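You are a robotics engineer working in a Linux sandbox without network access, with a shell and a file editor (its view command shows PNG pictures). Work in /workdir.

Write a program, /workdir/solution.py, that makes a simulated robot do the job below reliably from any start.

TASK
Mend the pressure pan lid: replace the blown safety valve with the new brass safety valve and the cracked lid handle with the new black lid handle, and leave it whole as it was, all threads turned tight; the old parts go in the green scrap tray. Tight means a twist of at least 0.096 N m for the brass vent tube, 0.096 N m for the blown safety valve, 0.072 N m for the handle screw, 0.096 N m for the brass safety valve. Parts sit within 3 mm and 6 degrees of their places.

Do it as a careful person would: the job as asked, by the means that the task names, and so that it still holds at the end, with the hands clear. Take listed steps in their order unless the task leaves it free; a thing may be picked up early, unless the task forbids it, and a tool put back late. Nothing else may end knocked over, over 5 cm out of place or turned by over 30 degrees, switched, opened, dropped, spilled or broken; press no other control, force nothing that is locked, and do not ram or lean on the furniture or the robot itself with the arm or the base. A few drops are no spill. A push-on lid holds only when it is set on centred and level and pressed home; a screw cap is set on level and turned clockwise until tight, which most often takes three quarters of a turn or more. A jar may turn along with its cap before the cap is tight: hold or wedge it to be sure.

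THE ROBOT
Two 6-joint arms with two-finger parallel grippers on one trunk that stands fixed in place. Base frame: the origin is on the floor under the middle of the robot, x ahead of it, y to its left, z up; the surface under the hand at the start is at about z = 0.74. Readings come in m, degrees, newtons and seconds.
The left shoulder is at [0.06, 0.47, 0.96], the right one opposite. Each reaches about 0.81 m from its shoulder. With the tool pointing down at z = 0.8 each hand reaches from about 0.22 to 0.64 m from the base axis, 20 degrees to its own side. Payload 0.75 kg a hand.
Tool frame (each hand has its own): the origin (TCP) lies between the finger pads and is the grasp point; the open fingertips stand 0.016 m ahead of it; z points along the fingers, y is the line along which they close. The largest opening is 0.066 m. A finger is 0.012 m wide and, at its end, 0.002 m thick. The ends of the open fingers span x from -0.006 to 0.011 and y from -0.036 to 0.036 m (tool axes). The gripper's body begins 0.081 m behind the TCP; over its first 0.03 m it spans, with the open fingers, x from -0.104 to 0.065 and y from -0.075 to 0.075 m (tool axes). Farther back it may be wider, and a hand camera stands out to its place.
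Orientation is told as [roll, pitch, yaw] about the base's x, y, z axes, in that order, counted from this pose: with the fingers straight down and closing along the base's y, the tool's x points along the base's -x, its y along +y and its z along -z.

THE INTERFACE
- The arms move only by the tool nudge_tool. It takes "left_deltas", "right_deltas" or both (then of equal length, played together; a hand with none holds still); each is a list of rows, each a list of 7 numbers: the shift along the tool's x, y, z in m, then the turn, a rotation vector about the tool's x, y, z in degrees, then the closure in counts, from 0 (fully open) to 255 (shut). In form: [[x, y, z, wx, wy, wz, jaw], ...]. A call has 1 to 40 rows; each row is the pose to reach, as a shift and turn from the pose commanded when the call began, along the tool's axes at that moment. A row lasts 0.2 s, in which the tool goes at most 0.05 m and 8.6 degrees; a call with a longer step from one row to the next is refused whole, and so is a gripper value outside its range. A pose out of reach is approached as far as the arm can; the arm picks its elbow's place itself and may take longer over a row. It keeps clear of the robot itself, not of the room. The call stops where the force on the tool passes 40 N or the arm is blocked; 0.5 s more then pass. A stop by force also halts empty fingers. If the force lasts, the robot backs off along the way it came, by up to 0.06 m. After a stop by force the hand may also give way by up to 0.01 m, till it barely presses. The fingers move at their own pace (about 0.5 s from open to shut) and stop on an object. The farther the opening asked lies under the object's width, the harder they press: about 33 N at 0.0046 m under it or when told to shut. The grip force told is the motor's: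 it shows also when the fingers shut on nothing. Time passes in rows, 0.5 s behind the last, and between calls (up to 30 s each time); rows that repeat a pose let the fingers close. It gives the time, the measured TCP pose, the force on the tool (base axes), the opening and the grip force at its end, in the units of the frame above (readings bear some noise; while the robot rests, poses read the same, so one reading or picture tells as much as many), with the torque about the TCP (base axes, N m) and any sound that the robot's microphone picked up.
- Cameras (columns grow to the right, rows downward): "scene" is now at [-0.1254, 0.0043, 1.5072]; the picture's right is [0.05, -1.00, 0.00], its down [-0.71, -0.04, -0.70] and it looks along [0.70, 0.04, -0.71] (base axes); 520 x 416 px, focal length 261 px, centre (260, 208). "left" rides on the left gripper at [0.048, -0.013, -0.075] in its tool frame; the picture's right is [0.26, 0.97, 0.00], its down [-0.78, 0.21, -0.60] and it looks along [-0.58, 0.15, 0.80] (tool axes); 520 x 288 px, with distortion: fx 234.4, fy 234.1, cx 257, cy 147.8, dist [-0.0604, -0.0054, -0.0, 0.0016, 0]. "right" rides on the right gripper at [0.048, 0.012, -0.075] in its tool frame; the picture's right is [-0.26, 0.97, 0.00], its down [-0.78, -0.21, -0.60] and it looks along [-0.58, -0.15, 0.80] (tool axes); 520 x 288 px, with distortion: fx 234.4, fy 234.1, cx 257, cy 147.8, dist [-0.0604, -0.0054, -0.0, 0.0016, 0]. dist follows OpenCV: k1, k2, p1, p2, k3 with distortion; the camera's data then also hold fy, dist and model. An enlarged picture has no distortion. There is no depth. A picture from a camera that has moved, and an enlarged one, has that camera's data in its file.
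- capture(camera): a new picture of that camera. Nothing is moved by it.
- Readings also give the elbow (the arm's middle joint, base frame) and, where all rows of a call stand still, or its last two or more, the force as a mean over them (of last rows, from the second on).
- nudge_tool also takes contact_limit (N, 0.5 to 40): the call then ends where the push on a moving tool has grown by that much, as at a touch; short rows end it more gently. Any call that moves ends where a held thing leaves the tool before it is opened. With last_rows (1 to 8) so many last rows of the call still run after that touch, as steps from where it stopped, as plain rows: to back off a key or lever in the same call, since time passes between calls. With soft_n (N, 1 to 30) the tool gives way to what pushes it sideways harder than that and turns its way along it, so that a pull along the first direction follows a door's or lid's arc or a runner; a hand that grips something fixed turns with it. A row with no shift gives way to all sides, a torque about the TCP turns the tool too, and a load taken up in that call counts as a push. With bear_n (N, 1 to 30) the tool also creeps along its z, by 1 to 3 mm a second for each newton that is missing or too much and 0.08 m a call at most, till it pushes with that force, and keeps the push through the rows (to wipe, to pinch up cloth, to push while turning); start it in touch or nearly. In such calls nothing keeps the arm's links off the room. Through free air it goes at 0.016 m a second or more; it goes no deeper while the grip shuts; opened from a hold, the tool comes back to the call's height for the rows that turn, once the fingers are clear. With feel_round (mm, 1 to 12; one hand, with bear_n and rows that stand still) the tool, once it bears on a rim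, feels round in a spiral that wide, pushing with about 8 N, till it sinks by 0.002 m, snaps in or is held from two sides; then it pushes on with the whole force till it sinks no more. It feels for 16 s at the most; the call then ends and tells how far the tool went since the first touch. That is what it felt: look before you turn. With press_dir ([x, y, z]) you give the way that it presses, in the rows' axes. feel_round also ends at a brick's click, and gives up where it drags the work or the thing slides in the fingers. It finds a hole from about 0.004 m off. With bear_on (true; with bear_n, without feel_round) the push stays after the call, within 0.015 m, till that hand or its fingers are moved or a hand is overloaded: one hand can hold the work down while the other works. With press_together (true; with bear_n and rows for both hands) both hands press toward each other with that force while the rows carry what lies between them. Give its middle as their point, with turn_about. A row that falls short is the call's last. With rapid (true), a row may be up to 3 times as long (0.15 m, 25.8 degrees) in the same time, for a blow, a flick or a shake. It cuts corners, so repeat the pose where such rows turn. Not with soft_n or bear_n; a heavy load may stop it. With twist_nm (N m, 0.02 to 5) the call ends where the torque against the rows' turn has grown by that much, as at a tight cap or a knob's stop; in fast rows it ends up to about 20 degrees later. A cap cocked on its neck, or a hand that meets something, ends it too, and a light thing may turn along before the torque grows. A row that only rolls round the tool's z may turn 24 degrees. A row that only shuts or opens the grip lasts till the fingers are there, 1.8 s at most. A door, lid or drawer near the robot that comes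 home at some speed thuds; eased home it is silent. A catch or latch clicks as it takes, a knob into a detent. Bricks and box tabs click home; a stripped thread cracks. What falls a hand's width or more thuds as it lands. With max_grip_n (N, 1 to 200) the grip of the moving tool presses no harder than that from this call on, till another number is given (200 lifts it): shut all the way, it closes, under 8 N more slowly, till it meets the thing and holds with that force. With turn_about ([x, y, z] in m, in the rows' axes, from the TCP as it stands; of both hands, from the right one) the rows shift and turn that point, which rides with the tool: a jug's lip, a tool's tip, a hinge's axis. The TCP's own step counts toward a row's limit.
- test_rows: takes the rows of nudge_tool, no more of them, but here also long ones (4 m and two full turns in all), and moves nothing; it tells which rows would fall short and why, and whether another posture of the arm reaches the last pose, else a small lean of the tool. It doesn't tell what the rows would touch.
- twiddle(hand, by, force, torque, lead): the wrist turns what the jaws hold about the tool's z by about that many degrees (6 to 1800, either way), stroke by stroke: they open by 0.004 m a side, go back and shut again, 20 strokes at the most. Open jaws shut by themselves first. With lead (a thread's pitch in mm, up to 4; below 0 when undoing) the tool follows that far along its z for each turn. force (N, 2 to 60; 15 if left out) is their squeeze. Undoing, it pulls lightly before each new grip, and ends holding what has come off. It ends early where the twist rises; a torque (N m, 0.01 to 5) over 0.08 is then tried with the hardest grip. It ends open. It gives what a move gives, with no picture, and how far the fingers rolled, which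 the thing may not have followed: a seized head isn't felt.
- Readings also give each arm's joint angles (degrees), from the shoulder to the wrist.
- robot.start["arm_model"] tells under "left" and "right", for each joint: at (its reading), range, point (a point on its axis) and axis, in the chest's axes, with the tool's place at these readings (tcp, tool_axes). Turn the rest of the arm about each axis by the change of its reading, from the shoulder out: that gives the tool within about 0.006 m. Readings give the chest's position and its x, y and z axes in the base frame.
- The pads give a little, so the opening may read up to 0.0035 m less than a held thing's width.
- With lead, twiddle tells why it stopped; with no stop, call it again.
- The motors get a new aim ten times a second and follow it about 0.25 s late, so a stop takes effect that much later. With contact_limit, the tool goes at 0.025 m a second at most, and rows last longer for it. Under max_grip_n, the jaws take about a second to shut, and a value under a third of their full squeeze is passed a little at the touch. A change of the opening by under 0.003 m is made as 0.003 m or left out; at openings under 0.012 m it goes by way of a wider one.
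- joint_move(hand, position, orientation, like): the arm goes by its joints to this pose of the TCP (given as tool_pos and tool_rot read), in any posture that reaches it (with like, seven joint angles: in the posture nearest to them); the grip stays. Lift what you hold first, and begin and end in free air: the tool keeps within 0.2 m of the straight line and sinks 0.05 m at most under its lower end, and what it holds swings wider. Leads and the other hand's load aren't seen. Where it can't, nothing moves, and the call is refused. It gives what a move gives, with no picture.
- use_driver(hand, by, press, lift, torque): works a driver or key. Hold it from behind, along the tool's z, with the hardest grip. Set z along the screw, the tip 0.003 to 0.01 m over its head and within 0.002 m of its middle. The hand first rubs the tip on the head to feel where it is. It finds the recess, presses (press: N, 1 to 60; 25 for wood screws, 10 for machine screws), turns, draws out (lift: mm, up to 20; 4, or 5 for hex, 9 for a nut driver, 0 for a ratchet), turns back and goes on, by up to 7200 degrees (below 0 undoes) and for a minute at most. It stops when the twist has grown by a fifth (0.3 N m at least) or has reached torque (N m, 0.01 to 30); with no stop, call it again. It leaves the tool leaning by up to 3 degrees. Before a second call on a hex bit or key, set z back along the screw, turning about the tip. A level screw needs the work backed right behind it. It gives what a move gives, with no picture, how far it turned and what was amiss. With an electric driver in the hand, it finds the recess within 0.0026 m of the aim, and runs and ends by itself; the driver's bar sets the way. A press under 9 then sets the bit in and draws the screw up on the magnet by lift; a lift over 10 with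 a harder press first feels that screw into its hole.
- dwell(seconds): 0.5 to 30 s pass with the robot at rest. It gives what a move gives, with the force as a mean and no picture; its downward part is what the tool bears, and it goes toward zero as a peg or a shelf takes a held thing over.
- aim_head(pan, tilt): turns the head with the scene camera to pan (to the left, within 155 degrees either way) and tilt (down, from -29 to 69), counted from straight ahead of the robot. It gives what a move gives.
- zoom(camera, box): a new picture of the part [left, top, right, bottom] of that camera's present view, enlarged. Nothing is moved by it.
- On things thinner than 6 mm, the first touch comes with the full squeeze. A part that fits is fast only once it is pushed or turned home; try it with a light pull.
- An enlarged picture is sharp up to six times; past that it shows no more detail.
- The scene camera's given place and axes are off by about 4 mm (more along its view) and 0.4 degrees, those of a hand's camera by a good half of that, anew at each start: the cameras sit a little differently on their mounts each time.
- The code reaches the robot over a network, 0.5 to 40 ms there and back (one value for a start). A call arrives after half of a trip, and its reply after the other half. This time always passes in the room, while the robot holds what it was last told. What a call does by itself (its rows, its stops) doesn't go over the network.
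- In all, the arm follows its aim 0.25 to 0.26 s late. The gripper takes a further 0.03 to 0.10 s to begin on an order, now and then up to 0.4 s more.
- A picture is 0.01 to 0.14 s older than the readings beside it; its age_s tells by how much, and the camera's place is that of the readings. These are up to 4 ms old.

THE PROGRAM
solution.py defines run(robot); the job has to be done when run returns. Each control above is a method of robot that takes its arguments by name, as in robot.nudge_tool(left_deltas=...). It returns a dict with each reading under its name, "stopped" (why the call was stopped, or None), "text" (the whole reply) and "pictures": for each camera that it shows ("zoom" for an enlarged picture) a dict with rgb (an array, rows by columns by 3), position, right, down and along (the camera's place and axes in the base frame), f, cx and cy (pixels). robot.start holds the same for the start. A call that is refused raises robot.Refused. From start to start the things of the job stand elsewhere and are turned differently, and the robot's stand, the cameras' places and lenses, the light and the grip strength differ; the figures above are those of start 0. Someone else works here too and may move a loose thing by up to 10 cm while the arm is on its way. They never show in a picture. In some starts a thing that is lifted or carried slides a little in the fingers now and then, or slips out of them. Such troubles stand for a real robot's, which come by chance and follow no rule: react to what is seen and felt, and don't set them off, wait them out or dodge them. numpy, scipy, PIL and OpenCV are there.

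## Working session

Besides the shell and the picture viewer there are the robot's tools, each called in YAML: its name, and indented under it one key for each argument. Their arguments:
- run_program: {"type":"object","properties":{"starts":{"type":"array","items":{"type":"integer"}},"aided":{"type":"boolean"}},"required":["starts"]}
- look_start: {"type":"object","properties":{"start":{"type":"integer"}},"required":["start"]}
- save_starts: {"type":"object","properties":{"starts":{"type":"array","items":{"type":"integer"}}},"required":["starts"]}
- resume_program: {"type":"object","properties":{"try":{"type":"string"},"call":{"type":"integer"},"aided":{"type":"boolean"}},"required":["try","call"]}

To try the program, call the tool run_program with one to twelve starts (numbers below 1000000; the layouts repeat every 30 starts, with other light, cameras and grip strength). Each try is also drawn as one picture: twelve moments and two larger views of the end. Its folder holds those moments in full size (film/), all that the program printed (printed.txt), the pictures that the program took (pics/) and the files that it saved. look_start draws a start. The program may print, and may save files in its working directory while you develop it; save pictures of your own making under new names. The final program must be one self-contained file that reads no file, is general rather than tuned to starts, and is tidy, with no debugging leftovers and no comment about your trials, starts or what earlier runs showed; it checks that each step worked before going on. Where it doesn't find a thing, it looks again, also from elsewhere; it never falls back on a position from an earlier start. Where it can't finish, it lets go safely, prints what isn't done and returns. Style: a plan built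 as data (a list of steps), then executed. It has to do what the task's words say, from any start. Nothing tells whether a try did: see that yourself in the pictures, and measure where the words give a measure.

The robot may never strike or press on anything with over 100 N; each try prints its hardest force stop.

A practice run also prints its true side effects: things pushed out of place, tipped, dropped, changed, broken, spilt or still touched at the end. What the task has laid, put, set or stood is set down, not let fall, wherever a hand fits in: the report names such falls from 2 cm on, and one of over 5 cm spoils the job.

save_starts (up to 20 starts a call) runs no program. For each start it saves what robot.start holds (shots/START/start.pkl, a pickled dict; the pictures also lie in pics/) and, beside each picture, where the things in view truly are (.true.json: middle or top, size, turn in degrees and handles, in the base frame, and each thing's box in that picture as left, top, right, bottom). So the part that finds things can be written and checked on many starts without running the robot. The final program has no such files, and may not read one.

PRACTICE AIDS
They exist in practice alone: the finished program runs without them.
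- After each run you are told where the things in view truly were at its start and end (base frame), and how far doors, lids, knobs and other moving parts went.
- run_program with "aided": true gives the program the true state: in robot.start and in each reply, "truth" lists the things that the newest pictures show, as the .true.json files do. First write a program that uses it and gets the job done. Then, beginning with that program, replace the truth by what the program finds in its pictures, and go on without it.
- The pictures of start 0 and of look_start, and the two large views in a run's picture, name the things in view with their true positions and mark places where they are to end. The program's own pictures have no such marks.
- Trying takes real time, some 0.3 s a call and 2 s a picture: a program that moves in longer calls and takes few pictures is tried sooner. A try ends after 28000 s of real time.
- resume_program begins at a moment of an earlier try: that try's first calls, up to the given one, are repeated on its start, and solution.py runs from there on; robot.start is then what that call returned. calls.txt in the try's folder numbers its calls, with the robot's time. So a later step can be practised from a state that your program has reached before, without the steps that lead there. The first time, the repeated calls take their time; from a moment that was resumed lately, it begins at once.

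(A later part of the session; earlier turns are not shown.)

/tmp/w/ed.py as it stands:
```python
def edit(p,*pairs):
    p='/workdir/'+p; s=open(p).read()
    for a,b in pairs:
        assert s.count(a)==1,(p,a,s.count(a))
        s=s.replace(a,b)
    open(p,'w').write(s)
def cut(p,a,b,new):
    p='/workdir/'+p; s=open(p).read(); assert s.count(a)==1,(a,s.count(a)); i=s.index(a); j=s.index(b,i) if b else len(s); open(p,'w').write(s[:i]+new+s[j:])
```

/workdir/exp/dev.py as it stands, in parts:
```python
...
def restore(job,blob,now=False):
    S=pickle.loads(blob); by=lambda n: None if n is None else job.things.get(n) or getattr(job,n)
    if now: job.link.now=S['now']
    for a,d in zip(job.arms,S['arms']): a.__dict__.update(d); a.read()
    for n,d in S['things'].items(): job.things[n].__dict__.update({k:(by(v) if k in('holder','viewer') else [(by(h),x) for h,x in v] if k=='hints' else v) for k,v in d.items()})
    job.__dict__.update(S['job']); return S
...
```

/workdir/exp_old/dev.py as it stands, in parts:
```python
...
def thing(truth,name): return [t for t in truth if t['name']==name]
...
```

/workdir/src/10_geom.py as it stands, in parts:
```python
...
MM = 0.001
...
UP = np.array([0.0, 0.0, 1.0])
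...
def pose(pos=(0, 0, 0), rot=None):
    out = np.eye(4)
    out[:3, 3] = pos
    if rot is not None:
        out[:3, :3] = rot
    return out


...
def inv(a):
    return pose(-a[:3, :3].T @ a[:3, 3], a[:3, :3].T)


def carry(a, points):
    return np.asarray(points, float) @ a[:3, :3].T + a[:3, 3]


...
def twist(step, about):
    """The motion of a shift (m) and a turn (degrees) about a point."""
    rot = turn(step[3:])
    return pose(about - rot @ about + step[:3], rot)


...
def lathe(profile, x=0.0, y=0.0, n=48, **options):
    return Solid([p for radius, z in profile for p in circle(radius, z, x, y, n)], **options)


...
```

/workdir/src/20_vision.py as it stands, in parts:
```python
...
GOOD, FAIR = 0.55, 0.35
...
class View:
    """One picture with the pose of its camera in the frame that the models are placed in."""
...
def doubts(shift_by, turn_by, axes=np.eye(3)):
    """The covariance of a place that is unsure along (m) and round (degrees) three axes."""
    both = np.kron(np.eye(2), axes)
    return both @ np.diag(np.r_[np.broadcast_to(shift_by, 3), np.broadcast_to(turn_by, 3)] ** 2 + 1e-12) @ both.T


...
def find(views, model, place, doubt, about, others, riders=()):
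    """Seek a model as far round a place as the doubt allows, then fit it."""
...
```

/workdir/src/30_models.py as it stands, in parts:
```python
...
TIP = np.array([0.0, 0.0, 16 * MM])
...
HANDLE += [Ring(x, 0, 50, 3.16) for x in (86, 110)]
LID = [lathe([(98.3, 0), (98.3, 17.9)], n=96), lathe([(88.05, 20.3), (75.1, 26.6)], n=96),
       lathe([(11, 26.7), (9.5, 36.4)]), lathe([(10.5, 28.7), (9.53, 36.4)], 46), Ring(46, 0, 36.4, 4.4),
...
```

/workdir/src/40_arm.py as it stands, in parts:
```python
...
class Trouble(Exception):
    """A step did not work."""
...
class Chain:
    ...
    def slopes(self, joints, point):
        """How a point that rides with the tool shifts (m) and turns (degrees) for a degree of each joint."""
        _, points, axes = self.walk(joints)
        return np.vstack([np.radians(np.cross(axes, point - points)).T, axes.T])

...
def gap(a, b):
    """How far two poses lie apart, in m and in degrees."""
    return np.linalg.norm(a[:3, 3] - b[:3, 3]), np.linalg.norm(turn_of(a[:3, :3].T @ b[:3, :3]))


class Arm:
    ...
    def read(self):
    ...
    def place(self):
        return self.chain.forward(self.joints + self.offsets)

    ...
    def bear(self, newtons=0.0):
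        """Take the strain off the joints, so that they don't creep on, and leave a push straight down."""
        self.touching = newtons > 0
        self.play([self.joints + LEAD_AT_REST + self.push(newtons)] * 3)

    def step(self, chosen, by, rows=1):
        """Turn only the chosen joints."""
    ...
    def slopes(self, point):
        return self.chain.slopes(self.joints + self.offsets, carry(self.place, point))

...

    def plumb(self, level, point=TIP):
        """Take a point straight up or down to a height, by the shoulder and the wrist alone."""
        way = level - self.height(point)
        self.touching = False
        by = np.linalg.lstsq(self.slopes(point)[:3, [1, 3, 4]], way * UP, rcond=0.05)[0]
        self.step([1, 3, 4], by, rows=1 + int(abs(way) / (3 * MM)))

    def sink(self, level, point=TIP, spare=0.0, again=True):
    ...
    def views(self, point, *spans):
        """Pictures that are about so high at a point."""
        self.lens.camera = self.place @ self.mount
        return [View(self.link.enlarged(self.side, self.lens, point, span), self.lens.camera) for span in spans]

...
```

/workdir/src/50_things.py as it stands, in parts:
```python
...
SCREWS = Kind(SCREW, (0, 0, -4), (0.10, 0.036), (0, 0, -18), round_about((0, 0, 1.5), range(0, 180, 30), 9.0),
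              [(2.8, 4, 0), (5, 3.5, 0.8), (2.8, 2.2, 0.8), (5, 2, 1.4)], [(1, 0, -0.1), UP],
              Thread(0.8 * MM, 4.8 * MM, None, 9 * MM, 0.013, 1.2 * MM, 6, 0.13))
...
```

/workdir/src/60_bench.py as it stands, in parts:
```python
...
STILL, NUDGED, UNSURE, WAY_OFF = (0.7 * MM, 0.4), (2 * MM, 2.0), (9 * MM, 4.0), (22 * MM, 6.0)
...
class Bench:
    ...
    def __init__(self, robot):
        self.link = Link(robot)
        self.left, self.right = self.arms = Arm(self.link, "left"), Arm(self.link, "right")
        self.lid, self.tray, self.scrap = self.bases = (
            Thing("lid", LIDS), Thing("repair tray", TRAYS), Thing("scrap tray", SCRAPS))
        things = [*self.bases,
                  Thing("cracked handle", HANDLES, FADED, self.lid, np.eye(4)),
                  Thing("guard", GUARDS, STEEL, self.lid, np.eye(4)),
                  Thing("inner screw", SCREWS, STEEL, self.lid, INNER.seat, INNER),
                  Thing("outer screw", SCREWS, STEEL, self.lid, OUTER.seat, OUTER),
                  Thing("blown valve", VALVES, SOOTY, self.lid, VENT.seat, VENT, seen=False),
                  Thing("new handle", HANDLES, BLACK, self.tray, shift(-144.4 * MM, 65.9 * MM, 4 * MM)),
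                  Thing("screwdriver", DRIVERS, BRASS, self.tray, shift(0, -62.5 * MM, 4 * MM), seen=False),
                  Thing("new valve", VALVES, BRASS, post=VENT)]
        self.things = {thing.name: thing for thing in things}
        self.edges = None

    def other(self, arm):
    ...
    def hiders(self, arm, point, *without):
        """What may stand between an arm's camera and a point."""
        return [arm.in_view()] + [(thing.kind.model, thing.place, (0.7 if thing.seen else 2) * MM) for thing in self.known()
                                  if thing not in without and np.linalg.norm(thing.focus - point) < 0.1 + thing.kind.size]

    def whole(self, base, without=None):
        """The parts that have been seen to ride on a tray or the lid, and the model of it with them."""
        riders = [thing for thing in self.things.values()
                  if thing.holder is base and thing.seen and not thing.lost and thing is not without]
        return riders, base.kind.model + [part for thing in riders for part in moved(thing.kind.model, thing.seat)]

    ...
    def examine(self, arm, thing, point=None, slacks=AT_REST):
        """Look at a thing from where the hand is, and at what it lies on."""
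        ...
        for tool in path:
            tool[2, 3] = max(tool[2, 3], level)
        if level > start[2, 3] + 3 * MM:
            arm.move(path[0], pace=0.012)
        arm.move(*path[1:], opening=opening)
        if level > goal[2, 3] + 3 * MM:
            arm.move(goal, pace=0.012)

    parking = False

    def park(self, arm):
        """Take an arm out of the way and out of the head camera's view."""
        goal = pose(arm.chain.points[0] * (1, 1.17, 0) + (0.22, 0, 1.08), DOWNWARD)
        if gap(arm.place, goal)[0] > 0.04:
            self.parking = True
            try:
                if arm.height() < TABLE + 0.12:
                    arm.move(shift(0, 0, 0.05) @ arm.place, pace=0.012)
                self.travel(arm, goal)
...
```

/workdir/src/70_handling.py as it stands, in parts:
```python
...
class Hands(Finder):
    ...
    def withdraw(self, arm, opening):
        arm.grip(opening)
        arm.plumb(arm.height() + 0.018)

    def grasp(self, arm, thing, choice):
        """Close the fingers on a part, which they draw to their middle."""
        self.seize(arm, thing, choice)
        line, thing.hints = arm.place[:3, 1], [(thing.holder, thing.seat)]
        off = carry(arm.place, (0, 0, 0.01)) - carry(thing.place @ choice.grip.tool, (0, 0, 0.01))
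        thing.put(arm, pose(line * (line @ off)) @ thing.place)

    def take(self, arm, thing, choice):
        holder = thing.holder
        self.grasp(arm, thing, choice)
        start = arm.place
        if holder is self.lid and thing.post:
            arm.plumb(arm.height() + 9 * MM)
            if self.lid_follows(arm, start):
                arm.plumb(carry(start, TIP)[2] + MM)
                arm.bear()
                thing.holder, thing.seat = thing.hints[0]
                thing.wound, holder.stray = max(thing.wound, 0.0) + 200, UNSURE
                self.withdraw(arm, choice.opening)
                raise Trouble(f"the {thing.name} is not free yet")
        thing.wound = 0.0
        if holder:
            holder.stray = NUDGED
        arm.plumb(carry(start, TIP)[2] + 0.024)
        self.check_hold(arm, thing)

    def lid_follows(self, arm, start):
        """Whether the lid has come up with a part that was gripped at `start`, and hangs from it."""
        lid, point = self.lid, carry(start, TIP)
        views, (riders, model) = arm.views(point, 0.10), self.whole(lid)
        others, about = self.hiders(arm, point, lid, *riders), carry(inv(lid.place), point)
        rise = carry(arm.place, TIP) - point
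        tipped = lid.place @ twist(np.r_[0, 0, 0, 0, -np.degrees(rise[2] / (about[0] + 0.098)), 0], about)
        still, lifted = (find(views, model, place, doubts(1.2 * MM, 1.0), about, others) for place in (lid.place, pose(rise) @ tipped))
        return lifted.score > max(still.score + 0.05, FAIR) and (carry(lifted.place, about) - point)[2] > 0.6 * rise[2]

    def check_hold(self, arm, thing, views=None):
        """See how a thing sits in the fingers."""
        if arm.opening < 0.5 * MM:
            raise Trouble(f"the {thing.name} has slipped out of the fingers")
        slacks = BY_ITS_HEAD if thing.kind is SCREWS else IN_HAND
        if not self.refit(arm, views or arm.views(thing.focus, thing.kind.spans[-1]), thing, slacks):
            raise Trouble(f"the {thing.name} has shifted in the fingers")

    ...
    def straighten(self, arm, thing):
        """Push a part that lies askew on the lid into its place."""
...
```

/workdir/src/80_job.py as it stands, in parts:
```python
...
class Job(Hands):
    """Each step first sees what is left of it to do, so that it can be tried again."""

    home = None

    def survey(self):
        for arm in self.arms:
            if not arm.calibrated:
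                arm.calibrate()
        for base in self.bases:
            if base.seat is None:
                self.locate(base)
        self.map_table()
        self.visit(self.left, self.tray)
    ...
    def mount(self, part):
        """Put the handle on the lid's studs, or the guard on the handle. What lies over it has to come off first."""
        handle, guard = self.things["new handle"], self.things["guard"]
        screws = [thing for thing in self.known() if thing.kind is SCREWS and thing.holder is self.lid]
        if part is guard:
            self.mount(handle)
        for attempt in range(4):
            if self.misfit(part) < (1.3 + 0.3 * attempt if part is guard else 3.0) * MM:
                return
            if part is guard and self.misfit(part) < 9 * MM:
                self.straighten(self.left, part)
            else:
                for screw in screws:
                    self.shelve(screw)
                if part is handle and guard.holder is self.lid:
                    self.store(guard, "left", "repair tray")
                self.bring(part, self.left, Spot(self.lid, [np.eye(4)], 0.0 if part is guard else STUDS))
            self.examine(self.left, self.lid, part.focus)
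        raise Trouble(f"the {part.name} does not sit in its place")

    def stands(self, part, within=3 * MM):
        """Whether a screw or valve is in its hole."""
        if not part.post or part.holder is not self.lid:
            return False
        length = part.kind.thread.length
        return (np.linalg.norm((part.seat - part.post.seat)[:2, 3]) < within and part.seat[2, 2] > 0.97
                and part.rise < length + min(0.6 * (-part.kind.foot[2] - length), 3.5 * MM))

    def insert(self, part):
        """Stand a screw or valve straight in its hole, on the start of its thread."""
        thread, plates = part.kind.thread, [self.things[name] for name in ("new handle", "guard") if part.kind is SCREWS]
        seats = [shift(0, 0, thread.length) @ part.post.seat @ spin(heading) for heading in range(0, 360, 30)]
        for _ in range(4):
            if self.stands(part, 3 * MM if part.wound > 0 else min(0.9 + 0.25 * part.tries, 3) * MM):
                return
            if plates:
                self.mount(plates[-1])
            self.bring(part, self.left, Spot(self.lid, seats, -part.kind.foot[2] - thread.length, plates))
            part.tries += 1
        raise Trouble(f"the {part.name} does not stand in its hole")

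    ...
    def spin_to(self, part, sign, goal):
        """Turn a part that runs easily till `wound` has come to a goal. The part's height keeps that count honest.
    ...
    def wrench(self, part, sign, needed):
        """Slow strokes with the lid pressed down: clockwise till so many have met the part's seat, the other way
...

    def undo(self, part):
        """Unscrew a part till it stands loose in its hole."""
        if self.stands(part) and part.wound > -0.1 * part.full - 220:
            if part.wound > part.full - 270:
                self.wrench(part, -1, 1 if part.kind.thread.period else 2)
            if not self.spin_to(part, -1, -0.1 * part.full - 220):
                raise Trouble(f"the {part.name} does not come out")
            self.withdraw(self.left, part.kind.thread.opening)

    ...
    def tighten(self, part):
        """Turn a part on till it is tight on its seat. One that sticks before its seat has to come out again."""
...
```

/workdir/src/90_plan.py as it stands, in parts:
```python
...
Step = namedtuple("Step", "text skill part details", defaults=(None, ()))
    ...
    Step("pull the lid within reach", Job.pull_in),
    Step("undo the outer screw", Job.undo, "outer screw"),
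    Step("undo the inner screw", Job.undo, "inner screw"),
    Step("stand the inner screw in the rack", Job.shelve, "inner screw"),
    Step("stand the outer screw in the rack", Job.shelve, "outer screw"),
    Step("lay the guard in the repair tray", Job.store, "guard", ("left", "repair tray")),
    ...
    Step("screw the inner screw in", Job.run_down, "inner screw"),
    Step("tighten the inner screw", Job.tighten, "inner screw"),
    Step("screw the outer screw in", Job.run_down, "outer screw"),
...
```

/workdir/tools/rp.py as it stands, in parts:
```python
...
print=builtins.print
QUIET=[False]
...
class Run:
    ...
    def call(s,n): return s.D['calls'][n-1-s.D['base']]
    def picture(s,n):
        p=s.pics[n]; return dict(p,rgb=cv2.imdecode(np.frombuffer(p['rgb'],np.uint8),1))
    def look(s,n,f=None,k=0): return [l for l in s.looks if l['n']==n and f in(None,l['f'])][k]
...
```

```bash
cd /workdir; sed -n 945,975p runs/038_start62/log.txt | cut -c1-210; echo; sed -n 264,284p runs/038_start72/log.txt | cut -c1-210; echo; sed -n 908,930p runs/038_start73/log.txt | cut -c1-210
```

```text
#1129     grip l 0.0235 23.8 0.1
#1130     plumb off 0.4 F [ 4.4 -5.6 -3.1]
#1132   sight l lid 0.68 n1198 w0 [-0.7 -1.8  0.4  0.  -0.   0.5] offs [-0.3  0.5 -0.8 -2.8  0.6  2. ] at 414 130 y-128.5 TRUE 402 113 760 y-131 t0 1.5s
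#1132   refit l outer screw 0.72 n229 w0 moved [ 0.4  0.9 -0.  -0.2 -0.4  0.1] on lid [110.3  -0.2  57.3] y150 t0 TRUE 337 39 790 y140 t0
#1132 STEP 17 start the outer screw on its thread t 1724.6 real 3081
#1136    travel l 4 to [345.   43.3 832.3] miss [ 0.2 -0.5 -1.5  0.   0.1  0.4]
#1138   sight l lid 0.88 n853 w0 [ 1.7 -0.4  0.1  0.1 -0.  -0.8] offs [-0.4  0.5 -0.9 -2.8  0.7  2.6] at 413 129 y-128.6 TRUE 402 113 760 y-131 t0 1.0s
#1138   refit l outer screw 0.82 n222 w0 moved [-0.2  0.4 -0.2 -0.4  0.4  0. ] on lid [110.1   0.3  57.1] y150 t1 TRUE 337 39 790 y140 t0
#1140     settle 1 [ 0.4 -0.1  1.   0.4 -0.1  0.2]
#1142   sight l lid 0.85 n746 w0 [ 0.4  0.   0.   0.  -0.   0.1] offs [-0.4  0.5 -0.9 -2.8  0.7  2.6] at 413 129 y-128.6 TRUE 402 113 760 y-131 t0 1.1s
#1142   refit l outer screw 0.87 n212 w0 moved [-0.   0.   0.1  0.4  0.1  0. ] on lid [110.1   0.3  57.1] y150 t0 TRUE 337 39 790 y140 t0
#1142     line_up 0 [  0.2  -0.4 -10.4   0.4  -0.1   0.3]
#1143     plumb off 1.8 F [-1.4  1.8  2.6]
#1147     line_up 4 [-0.9  1.4 -5.2  0.9 -0.3  0.1]
#1148     sink 1 left -0.6 xyz [344.   43.7 795.3] F [-2.9  4.7  2. ]
#1150   sight l lid 0.83 n681 w0 [-0.1  0.  -0.   0.   0.   0. ] offs [-0.4  0.6 -0.9 -2.8  0.7  2.6] at 413 129 y-128.6 TRUE 402 113 760 y-131 t0 2.2s
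#1150   refit l outer screw 0.85 n205 w0 moved [-0.1  0.1  0.2  0.9 -0.4  0. ] on lid [110.    0.3  57.3] y150 t0 TRUE 337 39 790 y140 t0
#1154 STOPPED stopped in row 2 (left hand): the force on the tool passed its limit at 40 N (the readings are from after the stop); the commanded pose is now the measured one
#1154 >>> Setback in 'start the outer screw on its thread': the left arm stopped: stopped in row 2 (left hand): the force on the tool passed its limit at 40 N (the readings are from after the stop); the command
#1155     bear 0 xyz [345.4  42.  797.7] F [-3.4  3.7 -1.1]
#1156     grip l None 19.8 0.0
#1157     plumb off -0.5 F [ 6.2 -9.5 -2.6]
#1157 STEP 17 start the outer screw on its thread t 1759.5 real 3121
#1160    travel l 3 to [344.7  42.6 832.2] miss [ 1.  -1.3 -0.9 -0.6 -0.2 -0. ]
#1162   sight l lid 0.88 n880 w0 [ 0.9  0.1  0.  -0.  -0.   0.1] offs [-0.4  0.5 -0.8 -2.8  0.7  2.5] at 413 128 y-128.5 TRUE 401 112 760 y-131 t0 1.1s
#1162   refit l outer screw 0.84 n224 w0 moved [ 0.  -0.5 -0.1  0.1  0.8 -0. ] on lid [110.   -0.3  57.2] y150 t0 TRUE 336 38 790 y151 t0
#1164     settle 1 [0.3 1.1 0.1 0.4 0.1 0.4]
#1166   sight l lid 0.88 n759 w0 [ 0.3  0.  -0.2 -0.  -0.  -0. ] offs [-0.4  0.5 -0.8 -2.8  0.6  2.6] at 413 128 y-128.5 TRUE 401 112 760 y-131 t0 1.1s
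#1166   refit l outer screw 0.85 n215 w0 moved [-0.1 -0.   0.1 -0.1 -0.  -0. ] on lid [110.   -0.3  57.3] y150 t0 TRUE 336 38 790 y151 t0
#1168     line_up 2 [  0.5   0.3 -11.6   0.1  -0.1  -0.3]
#1169     plumb off 0.8 F [-1.4  2.5  3. ]

#297     grip l 0.013 13.2 0.0
#298     roll 18.0 {} q -73.1 T 0.026 op 13.2
#300   sight l lid 0.85 n797 w0 [ 1.5 -0.6 -0.1 -0.  -0.   0.3] offs [-2.2 -0.  -0.3  7.   1.4  2. ] at 479 164 y-116.7 TRUE 479 160 760 y-118 t0 0.9s
#300   refit l inner screw 0.85 n223 w0 moved [ 0.2 -0.1 -0.3 -0.1  0.4 -0. ] on lid [86.2 -0.1 53.6] y114 t0 TRUE 445 94 787 y-33 t0
#301     plumb off 0.7 F [-0.7  0.8  1.9]
#301     line_up 0 [-0.2 -0.5 -0.7  0.3  0.9  0.2]
#303   sight l lid 0.86 n766 w0 [ 0.  -0.   0.2  0.  -0.   0. ] offs [-2.2 -0.  -0.3  7.   1.4  2.1] at 479 164 y-116.7 TRUE 479 160 760 y-118 t0 1.0s
#303   refit l inner screw 0.87 n225 w0 moved [ 0.   0.  -0.   0.1 -0.  -0. ] on lid [86.2 -0.1 53.6] y114 t0 TRUE 445 94 787 y-33 t0
#303   engage 5 rise 1.6 wound 1325 tip [ 0.6 -0.  53.5]
#304     strokes 5 19 -19.0 xyz [439.8  82.9 792.6] F [ 1.  -0.6  2.6] op 7.7 T -0.03 real 1322
#305 STOPPED stopped in row 23 (left hand): the force on the tool passed its limit at 40 N (the readings are from after the stop); the commanded pose is now the measured one
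#305     strokes 5 38 0 xyz [439.9  85.8 793.3] F [-2.   3.8  0.6] op 12.7 T 0.04 real 1347
#306     grip l 0.013 12.7 0.1
#307     roll 18.7 {} q -72.7 T 0.057 op 12.7
#309   sight l lid 0.82 n810 w0 [ 0.4 -0.4 -0.1 -0.  -0.   0.5] offs [-2.2 -0.  -0.3  7.   1.4  2. ] at 478 164 y-116.2 TRUE 478 159 760 y-117 t0 0.7s
#309   refit l inner screw 0.86 n225 w0 moved [0.2 0.1 0.3 0.2 0.3 0. ] on lid [86.2  0.1 54.3] y-55 t0 TRUE 444 93 787 y-117 t0
#309   engage 2 rise 2.3 wound 1135 tip [ 0.4  0.1 52.7]
#310     strokes 5 19 -19.0 xyz [440.3  83.6 793.7] F [ 4.8 -4.4  1.1] op 7.7 T 0.02 real 1370
#311     strokes 5 38 0 xyz [440.2  84.7 793.3] F [-1.9  2.3  0.1] op 7.7 T -0.05 real 1398
#312     grip l 0.013 12.7 0.1
#313     roll 18.4 {} q -72.4 T 0.006 op 12.7

#1141   sight l lid 0.91 n996 w0 [ 1.5  0.8  0.3  0.3 -0.  -0.6] offs [-1.3  0.6 -1.1  0.1  1.7  1.1] at 417 128 y-124.1 TRUE 403 116 760 y-124 t0 1.1s
#1141   refit l outer screw 0.80 n222 w0 moved [-0.   0.4  0.3 -0.7  0.9  0. ] on lid [110.2   0.   57.1] y120 t0 TRUE 348 34 790 y160 t0
#1143     settle 1 [-0.1  1.  -0.1  0.5  0.1  0.1]
#1145   sight l lid 0.89 n852 w0 [-0.5 -0.2  0.4  0.  -0.   0. ] offs [-1.2  0.6 -1.2  0.1  1.8  1.1] at 417 128 y-124.0 TRUE 403 116 760 y-124 t0 0.9s
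#1145   refit l outer screw 0.84 n215 w0 moved [-0.1  0.1 -0.   0.4  0.3  0. ] on lid [110.1   0.1  57.1] y120 t0 TRUE 348 34 790 y160 t0
#1147     line_up 2 [ -0.7   0.6 -10.5   0.1   0.3   0.1]
#1148     plumb off 0.7 F [-4.8  7.1  1.2]
#1153     line_up 5 [-0.2  0.8 -3.  -0.1  0.3  0.1]
#1154     sink 1 left -0.1 xyz [354.1  37.2 795.3] F [-2.4  3.6  3. ]
#1156   sight l lid 0.87 n775 w0 [-0.2  0.1 -0.2  0.1 -0.   0. ] offs [-1.2  0.7 -1.2  0.1  1.9  1.2] at 417 128 y-124.1 TRUE 403 116 760 y-124 t0 1.2s
#1156   refit l outer screw 0.89 n207 w0 moved [-0.1 -0.1  0.1  0.  -0.4 -0. ] on lid [110.    0.   57.2] y120 t0 TRUE 348 34 790 y160 t0
#1156   engage 21 rise 5.2 wound 0 tip [ 0.4 -1.  56.2]
#1157 STOPPED stopped in row 24 (left hand): the force on the tool passed its limit at 40 N (the readings are from after the stop); the commanded pose is now the measured one
#1157     strokes 5 -19 19.0 xyz [354.9  37.2 795.7] F [ 3.8 -5.8  0.2] op 12.8 T 0.01 real 3222
#1158     grip l 0.013 12.8 0.1
#1159     roll 18.4 {} q -76.1 T 0.055 op 12.8
#1161   sight l lid 0.88 n681 w0 [ 0.7 -1.2  0.2  0.  -0.  -0.3] offs [-1.2  0.7 -1.3  0.1  1.9  1.2] at 416 128 y-124.4 TRUE 402 116 760 y-124 t0 1.4s
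#1161   refit l outer screw 0.88 n206 w0 moved [-0.   0.1  0.3  0.4  0.  -0. ] on lid [110.    0.1  57.1] y-69 t0 TRUE 347 35 789 y53 t0
#1164     line_up 3 [-0.1  0.1 -0.2 -0.6 -0.   0.1]
#1166   sight l lid 0.88 n679 w0 [ 0.2 -0.2 -0.1  0.  -0.   0. ] offs [-1.2  0.7 -1.3  0.1  1.9  1.2] at 416 128 y-124.3 TRUE 402 116 760 y-124 t0 1.0s
#1166   refit l outer screw 0.86 n206 w0 moved [-0.1 -0.   0.1 -0.   0.1  0. ] on lid [109.9   0.1  57.1] y-69 t0 TRUE 347 35 789 y53 t0
#1166   engage 7 rise 5.1 wound 190 tip [ 0.1  0.4 56.3]
#1167     strokes 5 -19 19.0 xyz [353.5  37.2 795.6] F [ 2.8 -4.2  0.6] op 8.0 T 0.01 real 3257
```

```bash
cd /workdir; tar czf old/src_038.tgz src exp tools; cat /tmp/w/ed.py; cat > /tmp/w/e40.py <<'E'
exec(open('/tmp/w/ed.py').read())
edit('src/40_arm.py',('''    def plumb(self, level, point=TIP):
        """Take a point straight up or down to a height, by the shoulder and the wrist alone."""
        way = level - self.height(point)
        self.touching = False
        by = np.linalg.lstsq(self.slopes(point)[:3, [1, 3, 4]], way * UP, rcond=0.05)[0]
        self.step([1, 3, 4], by, rows=1 + int(abs(way) / (3 * MM)))
''','''    def nudge(self, goal, point=TIP):
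        """Take a point a short way to a goal above or below it, by the shoulder and the wrist alone."""
        way = goal - carry(self.place, point)
        self.touching = False
        by = np.linalg.lstsq(self.slopes(point)[:3, [1, 3, 4]], way, rcond=0.05)[0]
        self.step([1, 3, 4], by, rows=1 + int(abs(way[2]) / (3 * MM)))

    def plumb(self, level, point=TIP):
        """Take a point straight up or down to a height."""
        self.nudge(np.r_[carry(self.place, point)[:2], level], point)
'''))
cut('src/70_handling.py','    def take(self, arm, thing, choice):','    def check_hold(','''    def take(self, arm, thing, choice):
        """Grip a thing and lift it. A screw or valve that takes the lid along is left for more undoing."""
        holder = thing.holder
        rooted = holder is self.lid and thing.post
        self.grasp(arm, thing, choice)
        start = carry(arm.place, TIP)
        for heights in ((6, 11), (18, 25)) if rooted else ((24,),):
            for height in heights:
                arm.nudge(start + height * MM * UP)
            if rooted and self.lid_follows(arm, start):
                for height in (arm.height() - start[2]) * np.array([0.6, 0.25, 0.0]):
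                    arm.nudge(start + (height + MM) * UP)
                arm.bear()
                thing.holder, thing.seat = thing.hints[0]
                thing.wound, holder.stray = max(thing.wound, 0.0) + 200, UNSURE
                self.withdraw(arm, choice.opening)
                raise Trouble(f"the {thing.name} is not free yet")
        thing.wound = 0.0
        if holder:
            holder.stray = NUDGED
        self.check_hold(arm, thing)

    def lid_follows(self, arm, start):
        """Whether the lid has come up with a part that was gripped at a point, and hangs from it."""
        lid, rise = self.lid, carry(arm.place, TIP) - start
        views, (riders, model) = arm.views(start, 0.10), self.whole(lid)
        others, about = self.hiders(arm, start, lid, *riders), carry(inv(lid.place), start)
        tipped = lid.place @ twist(np.r_[0, 0, 0, 0, -np.degrees(rise[2] / (about[0] + LID_RADIUS * MM)), 0], about)
        still = find(views, model, lid.place, doubts((2 * MM, 2 * MM, MM), 1.0), about, others)
        lifted = find(views, model, pose(rise) @ tipped, doubts(MM + 0.07 * rise[2], 1.2), about, others)
        return lifted.score > max(still.score + 0.05, FAIR) and carry(lifted.place, about)[2] > start[2] + 0.6 * rise[2]

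''')
edit('src/30_models.py',('LID = [lathe([(98.3, 0), (98.3, 17.9)], n=96),','LID_RADIUS = 98.3\nLID = [lathe([(LID_RADIUS, 0), (LID_RADIUS, 17.9)], n=96),'))
edit('src/80_job.py',('''    def undo(self, part):
        """Unscrew a part till it stands loose in its hole."""
        if self.stands(part) and part.wound > -0.1 * part.full - 220:
            if part.wound > part.full - 270:
                self.wrench(part, -1, 1 if part.kind.thread.period else 2)
            if not self.spin_to(part, -1, -0.1 * part.full - 220):
''','''    def undo(self, part, spare=220):
        """Unscrew a part till it stands loose in its hole, and by some spare degrees more."""
        goal = -0.1 * part.full - spare
        if self.stands(part) and part.wound > goal:
            if part.wound > part.full - 270:
                self.wrench(part, -1, 1 if part.kind.thread.period else 2)
            if not self.spin_to(part, -1, goal):
'''))
s=open('src/80_job.py').read()
s+='''
    def askew(self, plate):
        """Whether the handle or the guard lies off its place by more than is safe."""
        distance, angle = gap(plate.seat @ pose(plate.kind.middle), pose(plate.kind.middle))
        return max(distance / (2.1 * MM), angle / 3.4) > 1 + 0.15 * plate.tries

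    def clamp(self, part):
        """Tighten a screw on the handle and the guard. Where they turn askew, ease it and set them straight."""
        while True:
            self.tighten(part)
            self.examine(self.left, self.lid, part.focus)
            plates = list(filter(self.askew, self.plates))
            if not plates:
                return
            self.wrench(part, -1, 3)
            self.withdraw(self.left, part.kind.thread.opening)
            for plate in plates:
                plate.tries += 1
                self.straighten(self.left, plate)
'''
open('src/80_job.py','w').write(s)
edit('src/80_job.py',('handle, guard = self.things["new handle"], self.things["guard"]','handle, guard = self.plates'),
('thread, plates = part.kind.thread, [self.things[name] for name in ("new handle", "guard") if part.kind is SCREWS]','thread, plates = part.kind.thread, self.plates if part.kind is SCREWS else []'))
edit('src/60_bench.py',('''        self.edges = None
''','''        self.plates = [self.things["new handle"], self.things["guard"]]
        self.edges, self.home, self.parking = None, None, False
'''),('''    parking = False

''',''))
edit('src/80_job.py',('''    home = None

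''',''))
edit('src/90_plan.py',('''    Step("undo the outer screw", Job.undo, "outer screw"),
    Step("undo the inner screw", Job.undo, "inner screw"),
    Step("stand the inner screw in the rack", Job.shelve, "inner screw"),
''','''    Step("undo most of the outer screw", Job.undo, "outer screw", (-250,)),
    Step("undo the inner screw", Job.undo, "inner screw"),
    Step("stand the inner screw in the rack", Job.shelve, "inner screw"),
    Step("undo the rest of the outer screw", Job.undo, "outer screw"),
'''),('Step("tighten the inner screw", Job.tighten,','Step("tighten the inner screw", Job.clamp,'))
E
python3 /tmp/w/e40.py; cat src/10_geom.py; sed -n 1,95p src/20_vision.py
```

```text
def edit(p,*pairs):
    p='/workdir/'+p; s=open(p).read()
    for a,b in pairs:
        assert s.count(a)==1,(p,a,s.count(a))
        s=s.replace(a,b)
    open(p,'w').write(s)
def cut(p,a,b,new):
    p='/workdir/'+p; s=open(p).read(); assert s.count(a)==1,(a,s.count(a)); i=s.index(a); j=s.index(b,i) if b else len(s); open(p,'w').write(s[:i]+new+s[j:])
from collections import Counter, namedtuple
from contextlib import suppress
from copy import copy
from itertools import chain, islice, product
from operator import attrgetter

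import cv2
import numpy as np
from scipy.linalg import block_diag
from scipy.spatial import ConvexHull
from scipy.spatial.transform import Rotation

MM = 0.001
TABLE = 0.74
UP = np.array([0.0, 0.0, 1.0])
DOWNWARD = np.diag([-1.0, 1.0, -1.0])


# ---------------------------------------------------------------- poses (4 x 4 matrices)

def turn(degrees):
    """Rotation matrix of a rotation vector in degrees."""
    return cv2.Rodrigues(np.radians(np.asarray(degrees, float)))[0]


def turn_of(rot):
    """Rotation vector in degrees of a rotation matrix."""
    axis = np.array([rot[2, 1] - rot[1, 2], rot[0, 2] - rot[2, 0], rot[1, 0] - rot[0, 1]]) / 2
    sine, cosine = np.sqrt(axis @ axis), (np.trace(rot) - 1) / 2
    if sine < 1e-6 and cosine < 0:
        return Rotation.from_matrix(rot).as_rotvec(degrees=True)
    return axis * np.degrees(np.arctan2(sine, cosine) / sine if sine > 0 else 1.0)


def pose(pos=(0, 0, 0), rot=None):
    out = np.eye(4)
    out[:3, 3] = pos
    if rot is not None:
        out[:3, :3] = rot
    return out


def shift(x=0.0, y=0.0, z=0.0):
    return pose((x, y, z))


def spin(degrees):
    return pose(rot=turn((0, 0, degrees)))


def flat(x, y, z, yaw):
    return pose((x, y, z), turn((0, 0, yaw)))


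def inv(a):
    return pose(-a[:3, :3].T @ a[:3, 3], a[:3, :3].T)


def carry(a, points):
    return np.asarray(points, float) @ a[:3, :3].T + a[:3, 3]


def yaw_of(a):
    return float(np.degrees(np.arctan2(a[1, 0], a[0, 0])))


def wrap(degrees, period=360.0):
    return (degrees + period / 2) % period - period / 2


def unit(v):
    v = np.asarray(v, float)
    return v / np.maximum(np.linalg.norm(v, axis=-1, keepdims=True), 1e-12)


def angle_between(a, b):
    return float(np.degrees(np.arccos(np.clip(unit(a) @ unit(b), -1, 1))))


def align(a, b):
    """The least rotation that takes direction a to direction b."""
    axis = np.cross(unit(a), unit(b))
    if np.linalg.norm(axis) < 1e-9:
        axis = np.cross(unit(a), (0.6, 0.8, 0.01))
    return turn(unit(axis) * angle_between(a, b))


def twist(step, about):
    """The motion of a shift (m) and a turn (degrees) about a point."""
    rot = turn(step[3:])
    return pose(about - rot @ about + step[:3], rot)


def twist_of(motion, about):
    return np.r_[carry(motion, about) - about, turn_of(motion[:3, :3])]


# ---------------------------------------------------------------- shapes (given in mm)

class Solid:
    """A convex body. Its outline counts as an edge, and so does every fold sharper than `fold`.
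    One without weight isn't looked for; one that doesn't block is hollow."""

    def __init__(self, points, fold=28.0, weight=1.0, blocks=True):
        self.points = np.asarray(points, float) * MM
        self.weight, self.blocks = weight, blocks
        hull = ConvexHull(self.points)
        face, corner = np.nonzero(hull.neighbors > np.arange(len(hull.neighbors))[:, None])
        other = hull.neighbors[face, corner]
        normals = hull.equations[:, :3]
        bend = np.degrees(np.arccos(np.clip((normals[face] * normals[other]).sum(1), -1, 1)))
        real = bend > 0.05
        face, corner, other = face[real], corner[real], other[real]
        self.starts = self.points[hull.simplices[face, (corner + 1) % 3]]
        self.ends = self.points[hull.simplices[face, (corner + 2) % 3]]
        self.sides = hull.equations[face], hull.equations[other]
        self.sharp = bend[real] > fold
        self.planes = hull.equations[np.unique(hull.equations.round(6), axis=0, return_index=True)[1]]
        self.middle = (self.points.min(0) + self.points.max(0)) / 2
        self.radius = np.linalg.norm(self.points - self.middle, axis=1).max()

    def moved(self, by):
        other, back = copy(self), inv(by)
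        for name in ("points", "starts", "ends", "middle"):
            setattr(other, name, carry(by, getattr(self, name)))
        other.sides, other.planes = [side @ back for side in self.sides], self.planes @ back
        return other

    def edges(self, eye):
        first, second = (side[:, :3] @ eye + side[:, 3] > 0 for side in self.sides)
        seen = (first != second) | (first & self.sharp)
        return self.starts[seen], self.ends[seen]

    def hides(self, eye, points, margin):
        rays = points - eye
        way = unit(rays)
        near = np.linalg.norm(np.cross(way, self.middle - eye), axis=1) < self.radius + abs(margin)
        out = np.zeros(len(points), bool)
        if near.any():
            slope = rays[near] @ self.planes[:, :3].T
            slope[np.abs(slope) < 1e-12] = 1e-12
            at = -(self.planes[:, :3] @ eye + self.planes[:, 3] - margin) / slope
            enter = np.where(slope < 0, at, 0.0).max(1)
            out[near] = enter < np.where(slope > 0, at, 1.0).min(1)
        return out

    def depth(self, points):
        """How far each point lies outside (at least), or inside where negative."""
        return (points @ self.planes[:, :3].T + self.planes[:, 3]).max(1)


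class Ring:
    """A circle drawn on a surface that faces up, such as the rim of a hole."""

    blocks = False

    def __init__(self, x, y, z, radius, weight=1.0):
        self.points = np.array(circle(radius, z, x, y, 64)) * MM
        self.normal, self.weight = UP, weight

    def moved(self, by):
        other = copy(self)
        other.points, other.normal = carry(by, self.points), by[:3, :3] @ self.normal
        return other

    def edges(self, eye):
        keep = slice(None) if (eye - self.points[0]) @ self.normal > 0 else slice(0)
        return self.points[keep], np.roll(self.points, 1, 0)[keep]


def circle(radius, z, x=0.0, y=0.0, n=48):
    return [(x + radius * np.cos(a), y + radius * np.sin(a), z) for a in np.arange(n) * 2 * np.pi / n]


def lathe(profile, x=0.0, y=0.0, n=48, **options):
    return Solid([p for radius, z in profile for p in circle(radius, z, x, y, n)], **options)


def box(x0, x1, half_y, z0, z1, y=0.0, **options):
    return Solid([(x, y + side, z) for x in (x0, x1) for side in (-half_y, half_y) for z in (z0, z1)], **options)


def rounded(corners, radius, **options):
    """The hull of balls round the given points: only its outline shows."""
    ball = [(radius * np.cos(e) * np.cos(a), radius * np.cos(e) * np.sin(a), radius * np.sin(e))
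            for e in np.radians(np.arange(-90, 91, 30)) for a in np.radians(np.arange(0, 360, 30))]
    return Solid((np.array(corners, float)[:, None] + ball).reshape(-1, 3), fold=180.0, **options)


def moved(model, by):
    return [part.moved(by) for part in model]


def samples(model, step):
    """Points along the edges of a model, about a step apart."""
    points = np.vstack([np.linspace(a, b, int(np.linalg.norm(b - a) / step * 2) + 2)
                        for part in model if part.blocks for a, b in zip(part.starts, part.ends)])
    return points[np.unique((points / step).round(), axis=0, return_index=True)[1]]


def clearance(solids, points, most, radii=0.0):
    """How far the points, or balls round them, stay from the solids and the table, up to `most`."""
    least, reach = min(most, (points[:, 2] - radii).min() - TABLE), most + np.max(radii)
    low, high = points.min(0) - reach, points.max(0) + reach
    for solid in solids:
        if (solid.middle + solid.radius > low).all() and (solid.middle - solid.radius < high).all():
            least = min(least, (solid.depth(points) - radii).min())
    return least


# ---------------------------------------------------------------- pictures and edge fitting

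GOOD, FAIR = 0.55, 0.35
score_of, cost_of = attrgetter("score"), attrgetter("cost")


class View:
    """One picture with the pose of its camera in the frame that the models are placed in."""

    def __init__(self, picture, camera=None):
        self.rgb = np.asarray(picture["rgb"])
        self.height, self.width = self.rgb.shape[:2]
        axes = np.array([picture["right"], picture["down"], picture["along"]], float).T
        u, _, v = np.linalg.svd(axes)
        self.camera = pose(picture["position"], u @ v) if camera is None else camera
        self.focal = np.array([picture["f"], picture.get("fy") or picture["f"]], float)
        self.centre = np.array([picture["cx"], picture["cy"]], float)
        dist = picture.get("dist")
        self.dist = np.zeros(5) if dist is None else np.asarray(dist, float)
        self.smooth = cv2.GaussianBlur(self.rgb.astype(np.float32), (0, 0), 0.8)

    @property
    def eye(self):
        return self.camera[:3, 3]

    def bend(self, xy):
        k1, k2, p1, p2, k3 = self.dist
        x, y = xy[..., 0], xy[..., 1]
        r2 = np.minimum(x * x + y * y, 3.0)
        gain = 1 + r2 * (k1 + r2 * (k2 + r2 * k3))
        return np.stack([x * gain + 2 * p1 * x * y + p2 * (r2 + 2 * x * x),
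                         y * gain + p1 * (r2 + 2 * y * y) + 2 * p2 * x * y], -1)

    def project(self, points):
        local = (np.asarray(points, float) - self.eye) @ self.camera[:3, :3]
        return self.bend(local[..., :2] / np.maximum(local[..., 2:], 1e-4)) * self.focal + self.centre

    def rays(self, pixels):
        seen = (np.asarray(pixels, float) - self.centre) / self.focal
        xy = seen.copy()
        for _ in range(8):
            xy += seen - self.bend(xy)
        return np.concatenate([xy, np.ones_like(xy[..., :1])], -1) @ self.camera[:3, :3].T

    def at_height(self, pixels, z):
        rays = self.rays(pixels)
        return self.eye + rays * (z - self.eye[2]) / np.minimum(rays[..., 2:], -1e-6)

    def scale(self, point):
        """Pixels per metre at a point."""
        return self.focal[0] / max((point - self.eye) @ self.camera[:3, 2], 0.01)

    def inside(self, pixels, margin=0.0):
        return ((pixels > margin) & (pixels < np.array([self.width, self.height]) - margin)).all(-1)

    def from_above(self, middle, half, grain):
        """The same picture as a camera here that looks straight down shows it, round a point."""
        focal, size = (self.eye[2] - middle[2]) / grain, int(2 * half / grain)
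        centre = size / 2 + (middle - self.eye)[[1, 0]] / grain
        data = dict(position=self.eye, right=(0, -1, 0), down=(-1, 0, 0), along=-UP, f=focal, cx=centre[0], cy=centre[1])
        grid = np.stack(np.meshgrid(np.arange(size), np.arange(size)), -1) + 0.5
        points = View(dict(data, rgb=self.rgb)).at_height(grid, middle[2])
        return View(dict(data, rgb=self.read(self.rgb, self.project(points))))

    def read(self, image, pixels):
        where = (np.asarray(pixels) - 0.5).astype(np.float32)
        return cv2.remap(image, where[..., 0], where[..., 1], cv2.INTER_LINEAR, borderMode=cv2.BORDER_REPLICATE)


class Outline:
    """Points on those edges of a placed model that a view shows, in the model's frame."""

    def __init__(self, view, model, place, others=(), spacing=4.0, most=700):
        eye = carry(inv(place), view.eye)
        starts, ends, weights = [], [], []
        for part in model:
            if part.weight > 0:
                a, b = part.edges(eye)
                starts.append(a), ends.append(b), weights.append(np.full(len(a), part.weight))
        starts, ends, weights = (np.concatenate(x) for x in (starts, ends, weights))
        a, b = view.project(carry(place, starts)), view.project(carry(place, ends))
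        size = np.array([view.width, view.height])
        outside = (np.maximum(a, b) < 0).any(1) | (np.minimum(a, b) > size).any(1)
        lengths = np.where(outside, 0.0, np.minimum(np.linalg.norm(b - a, axis=1), 2000.0))
        total = np.cumsum(lengths)
        marks = np.arange(0.5, total[-1] if len(total) else 0.0, max(spacing, lengths.sum() / (2 * most)))
        edge = np.searchsorted(total, marks)
        along = (1 - (total[edge] - marks) / lengths[edge])[:, None]
        points = starts[edge] + along * (ends - starts)[edge]
        keep = view.inside(view.project(carry(place, points)), 3)
        keep &= ~hidden(view.eye, carry(place, points), [(model, place)], -0.12 * MM)
        for other, where, margin in others:
            keep &= ~hidden(view.eye, carry(place, points), [(other, where)], margin)
```

```bash
cd /workdir; cat > /tmp/w/e41.py <<'E'
exec(open('/tmp/w/ed.py').read())
edit('src/80_job.py',('''    def undo(self, part, spare=220):
        """Unscrew a part till it stands loose in its hole, and by some spare degrees more."""
        goal = -0.1 * part.full - spare
''','''    def undo(self, part, goal=None):
        """Unscrew a part till so many degrees of its thread are left, or else till it stands loose in its hole."""
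        goal = goal or -0.1 * part.full - 220
'''))
edit('src/90_plan.py',('(-250,)','(100,)'))
E
python3 /tmp/w/e41.py
cat > /tmp/w/l4.py <<'E'
import sys,re,glob; sys.path.insert(0,'/workdir/tools')
from rp import *
QUIET[0]=True
def check(R,n_start,n_pic,l):
    restore(R.job,l['state'],True); job=R.job; arm=job.left
    def goto(n):
        while 'left_tool_pos' not in R.call(n)['reply']: n-=1
        job.link.now=R.call(n)['reply']; arm.read()
    goto(n_start); start=carry(arm.place,TIP); goto(n_pic)
    arm.views=lambda *a:[View(R.picture(n_pic),arm.place@arm.mount)]
    fs=[]; f0=find
    def spy(*a):
        o=f0(*a); fs.append(o); return o
    import rp; rp.find=spy
    out=job.lid_follows(arm,start); rp.find=f0
    about=carry(inv(job.lid.place),start)
    return out,'rise %.1f'%((arm.height()-start[2])*1e3),['%.2f dz %.1f'%(f.score,(carry(f.place,about)-start)[2]*1e3) for f in fs]
for d in sorted(glob.glob('/workdir/runs/038_*')):
    L=open(d+'/log.txt').read().split('\n'); R=Run(d.split('/')[-1])
    for i,l in enumerate(L):
        if 'follows' in l and 'plumb' in L[i+1] and ' l ' in L[i+2]:
            n=int(l.split()[0][1:]); n2=int(L[i+2].split()[0][1:]); lk=R.look(n2,'refit')
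            print(d[-2:],lk['thing'][:5],*check(R,n-2,n,lk),'| narrow',*check(R,n-2,n2,lk))
E
python3 /tmp/w/l4.py; awk 'length>120' src/*.py | wc -l
```

```text
60 inner False rise 6.5 ['0.69 dz -0.1', '0.64 dz 1.6'] | narrow False rise 21.3 ['0.78 dz -0.9', '0.40 dz 22.2']
60 outer False rise 8.1 ['0.72 dz 0.3', '0.68 dz 2.5'] | narrow False rise 22.2 ['0.66 dz 0.3', '0.43 dz 21.5']
61 inner False rise 8.5 ['0.72 dz 0.0', '0.53 dz 5.3'] | narrow False rise 23.0 ['0.89 dz 0.3', '0.37 dz 23.4']
61 outer False rise 6.8 ['0.73 dz 0.4', '0.71 dz 2.0'] | narrow False rise 21.3 ['0.60 dz -0.2', '0.40 dz 21.0']
61 blown False rise 6.1 ['0.76 dz 0.3', '0.26 dz 7.0'] | narrow False rise 20.3 ['0.84 dz -0.5', '0.20 dz 18.3']
62 inner False rise 6.6 ['0.66 dz 0.1', '0.50 dz 4.0'] | narrow False rise 18.4 ['0.76 dz -0.3', '0.30 dz 18.3']
62 outer False rise 4.9 ['0.71 dz 0.3', '0.71 dz 2.0'] | narrow False rise 23.7 ['0.64 dz 0.4', '0.42 dz 22.0']
64 inner False rise 5.8 ['0.80 dz 0.0', '0.74 dz 2.0'] | narrow False rise 21.0 ['0.54 dz -0.1', '0.33 dz 16.6']
64 outer False rise 7.9 ['0.83 dz 0.4', '0.58 dz 2.1'] | narrow False rise 23.1 ['0.78 dz -0.0', '0.43 dz 22.9']
67 inner False rise 9.4 ['0.84 dz 0.0', '0.68 dz 4.2'] | narrow False rise 22.2 ['0.88 dz 0.0', '0.58 dz 20.9']
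67 outer False rise 7.5 ['0.78 dz 0.2', '0.57 dz 5.5'] | narrow False rise 22.8 ['0.69 dz -0.1', '0.46 dz 20.6']
68 inner False rise 6.3 ['0.68 dz -0.1', '0.56 dz 3.0'] | narrow False rise 20.5 ['0.67 dz -0.1', '0.40 dz 18.1']
68 outer False rise 4.8 ['0.68 dz -0.5', '0.59 dz 2.0'] | narrow False rise 23.5 ['0.68 dz 0.7', '0.42 dz 22.0']
68 blown False rise 5.8 ['0.72 dz 0.0', '0.43 dz 2.8'] | narrow False rise 21.1 ['0.91 dz 0.0', '0.26 dz 19.2']
69 inner False rise 6.6 ['0.70 dz 0.0', '0.65 dz 1.2'] | narrow False rise 19.7 ['0.80 dz -0.4', '0.40 dz 20.5']
69 outer False rise 6.0 ['0.78 dz 0.1', '0.74 dz 1.4'] | narrow False rise 24.5 ['0.68 dz -0.0', '0.42 dz 24.4']
69 blown False rise 7.8 ['0.63 dz 0.1', '0.25 dz 9.8'] | narrow False rise 23.3 ['0.78 dz -0.6', '0.08 dz 22.9']
70 inner False rise 4.3 ['0.62 dz 0.2', '0.60 dz 1.6'] | narrow False rise 25.2 ['0.61 dz -0.9', '0.48 dz 26.9']
70 outer True rise 4.0 ['0.65 dz 1.4', '0.71 dz 3.4'] | narrow False rise 14.1 ['0.60 dz -0.1', '0.54 dz 14.1']
71 inner False rise 5.7 ['0.78 dz 0.6', '0.78 dz 1.9'] | narrow False rise 22.5 ['0.71 dz -0.1', '0.41 dz 21.1']
71 outer False rise 5.3 ['0.64 dz 0.3', '0.59 dz 2.4'] | narrow False rise 21.9 ['0.52 dz -0.1', '0.48 dz 21.7']
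71 blown False rise 9.2 ['0.65 dz 0.1', '0.22 dz 7.4'] | narrow False rise 21.7 ['0.73 dz -0.5', '0.14 dz 19.7']
72 inner False rise 4.5 ['0.70 dz 0.5', '0.69 dz 1.7'] | narrow False rise 20.7 ['0.84 dz -0.6', '0.31 dz 20.1']
72 outer False rise 5.6 ['0.63 dz -0.3', '0.62 dz 5.1'] | narrow False rise 19.4 ['0.68 dz -0.9', '0.45 dz 18.9']
72 blown False rise 10.5 ['0.63 dz 0.2', '0.21 dz 7.6'] | narrow False rise 24.0 ['0.71 dz -0.7', '0.09 dz 25.1']
73 inner False rise 6.6 ['0.73 dz -0.5', '0.60 dz 3.2'] | narrow False rise 21.2 ['0.59 dz -0.3', '0.37 dz 15.4']
73 outer False rise 9.6 ['0.75 dz 0.1', '0.57 dz 6.2'] | narrow False rise 22.1 ['0.67 dz -0.5', '0.37 dz 22.5']
78 inner False rise 7.5 ['0.78 dz -0.2', '0.69 dz 1.7'] | narrow False rise 21.8 ['0.72 dz -0.1', '0.39 dz 13.1']
78 outer False rise 5.1 ['0.75 dz 0.1', '0.76 dz 1.3'] | narrow False rise 24.7 ['0.69 dz -0.4', '0.43 dz 24.3']
41
```

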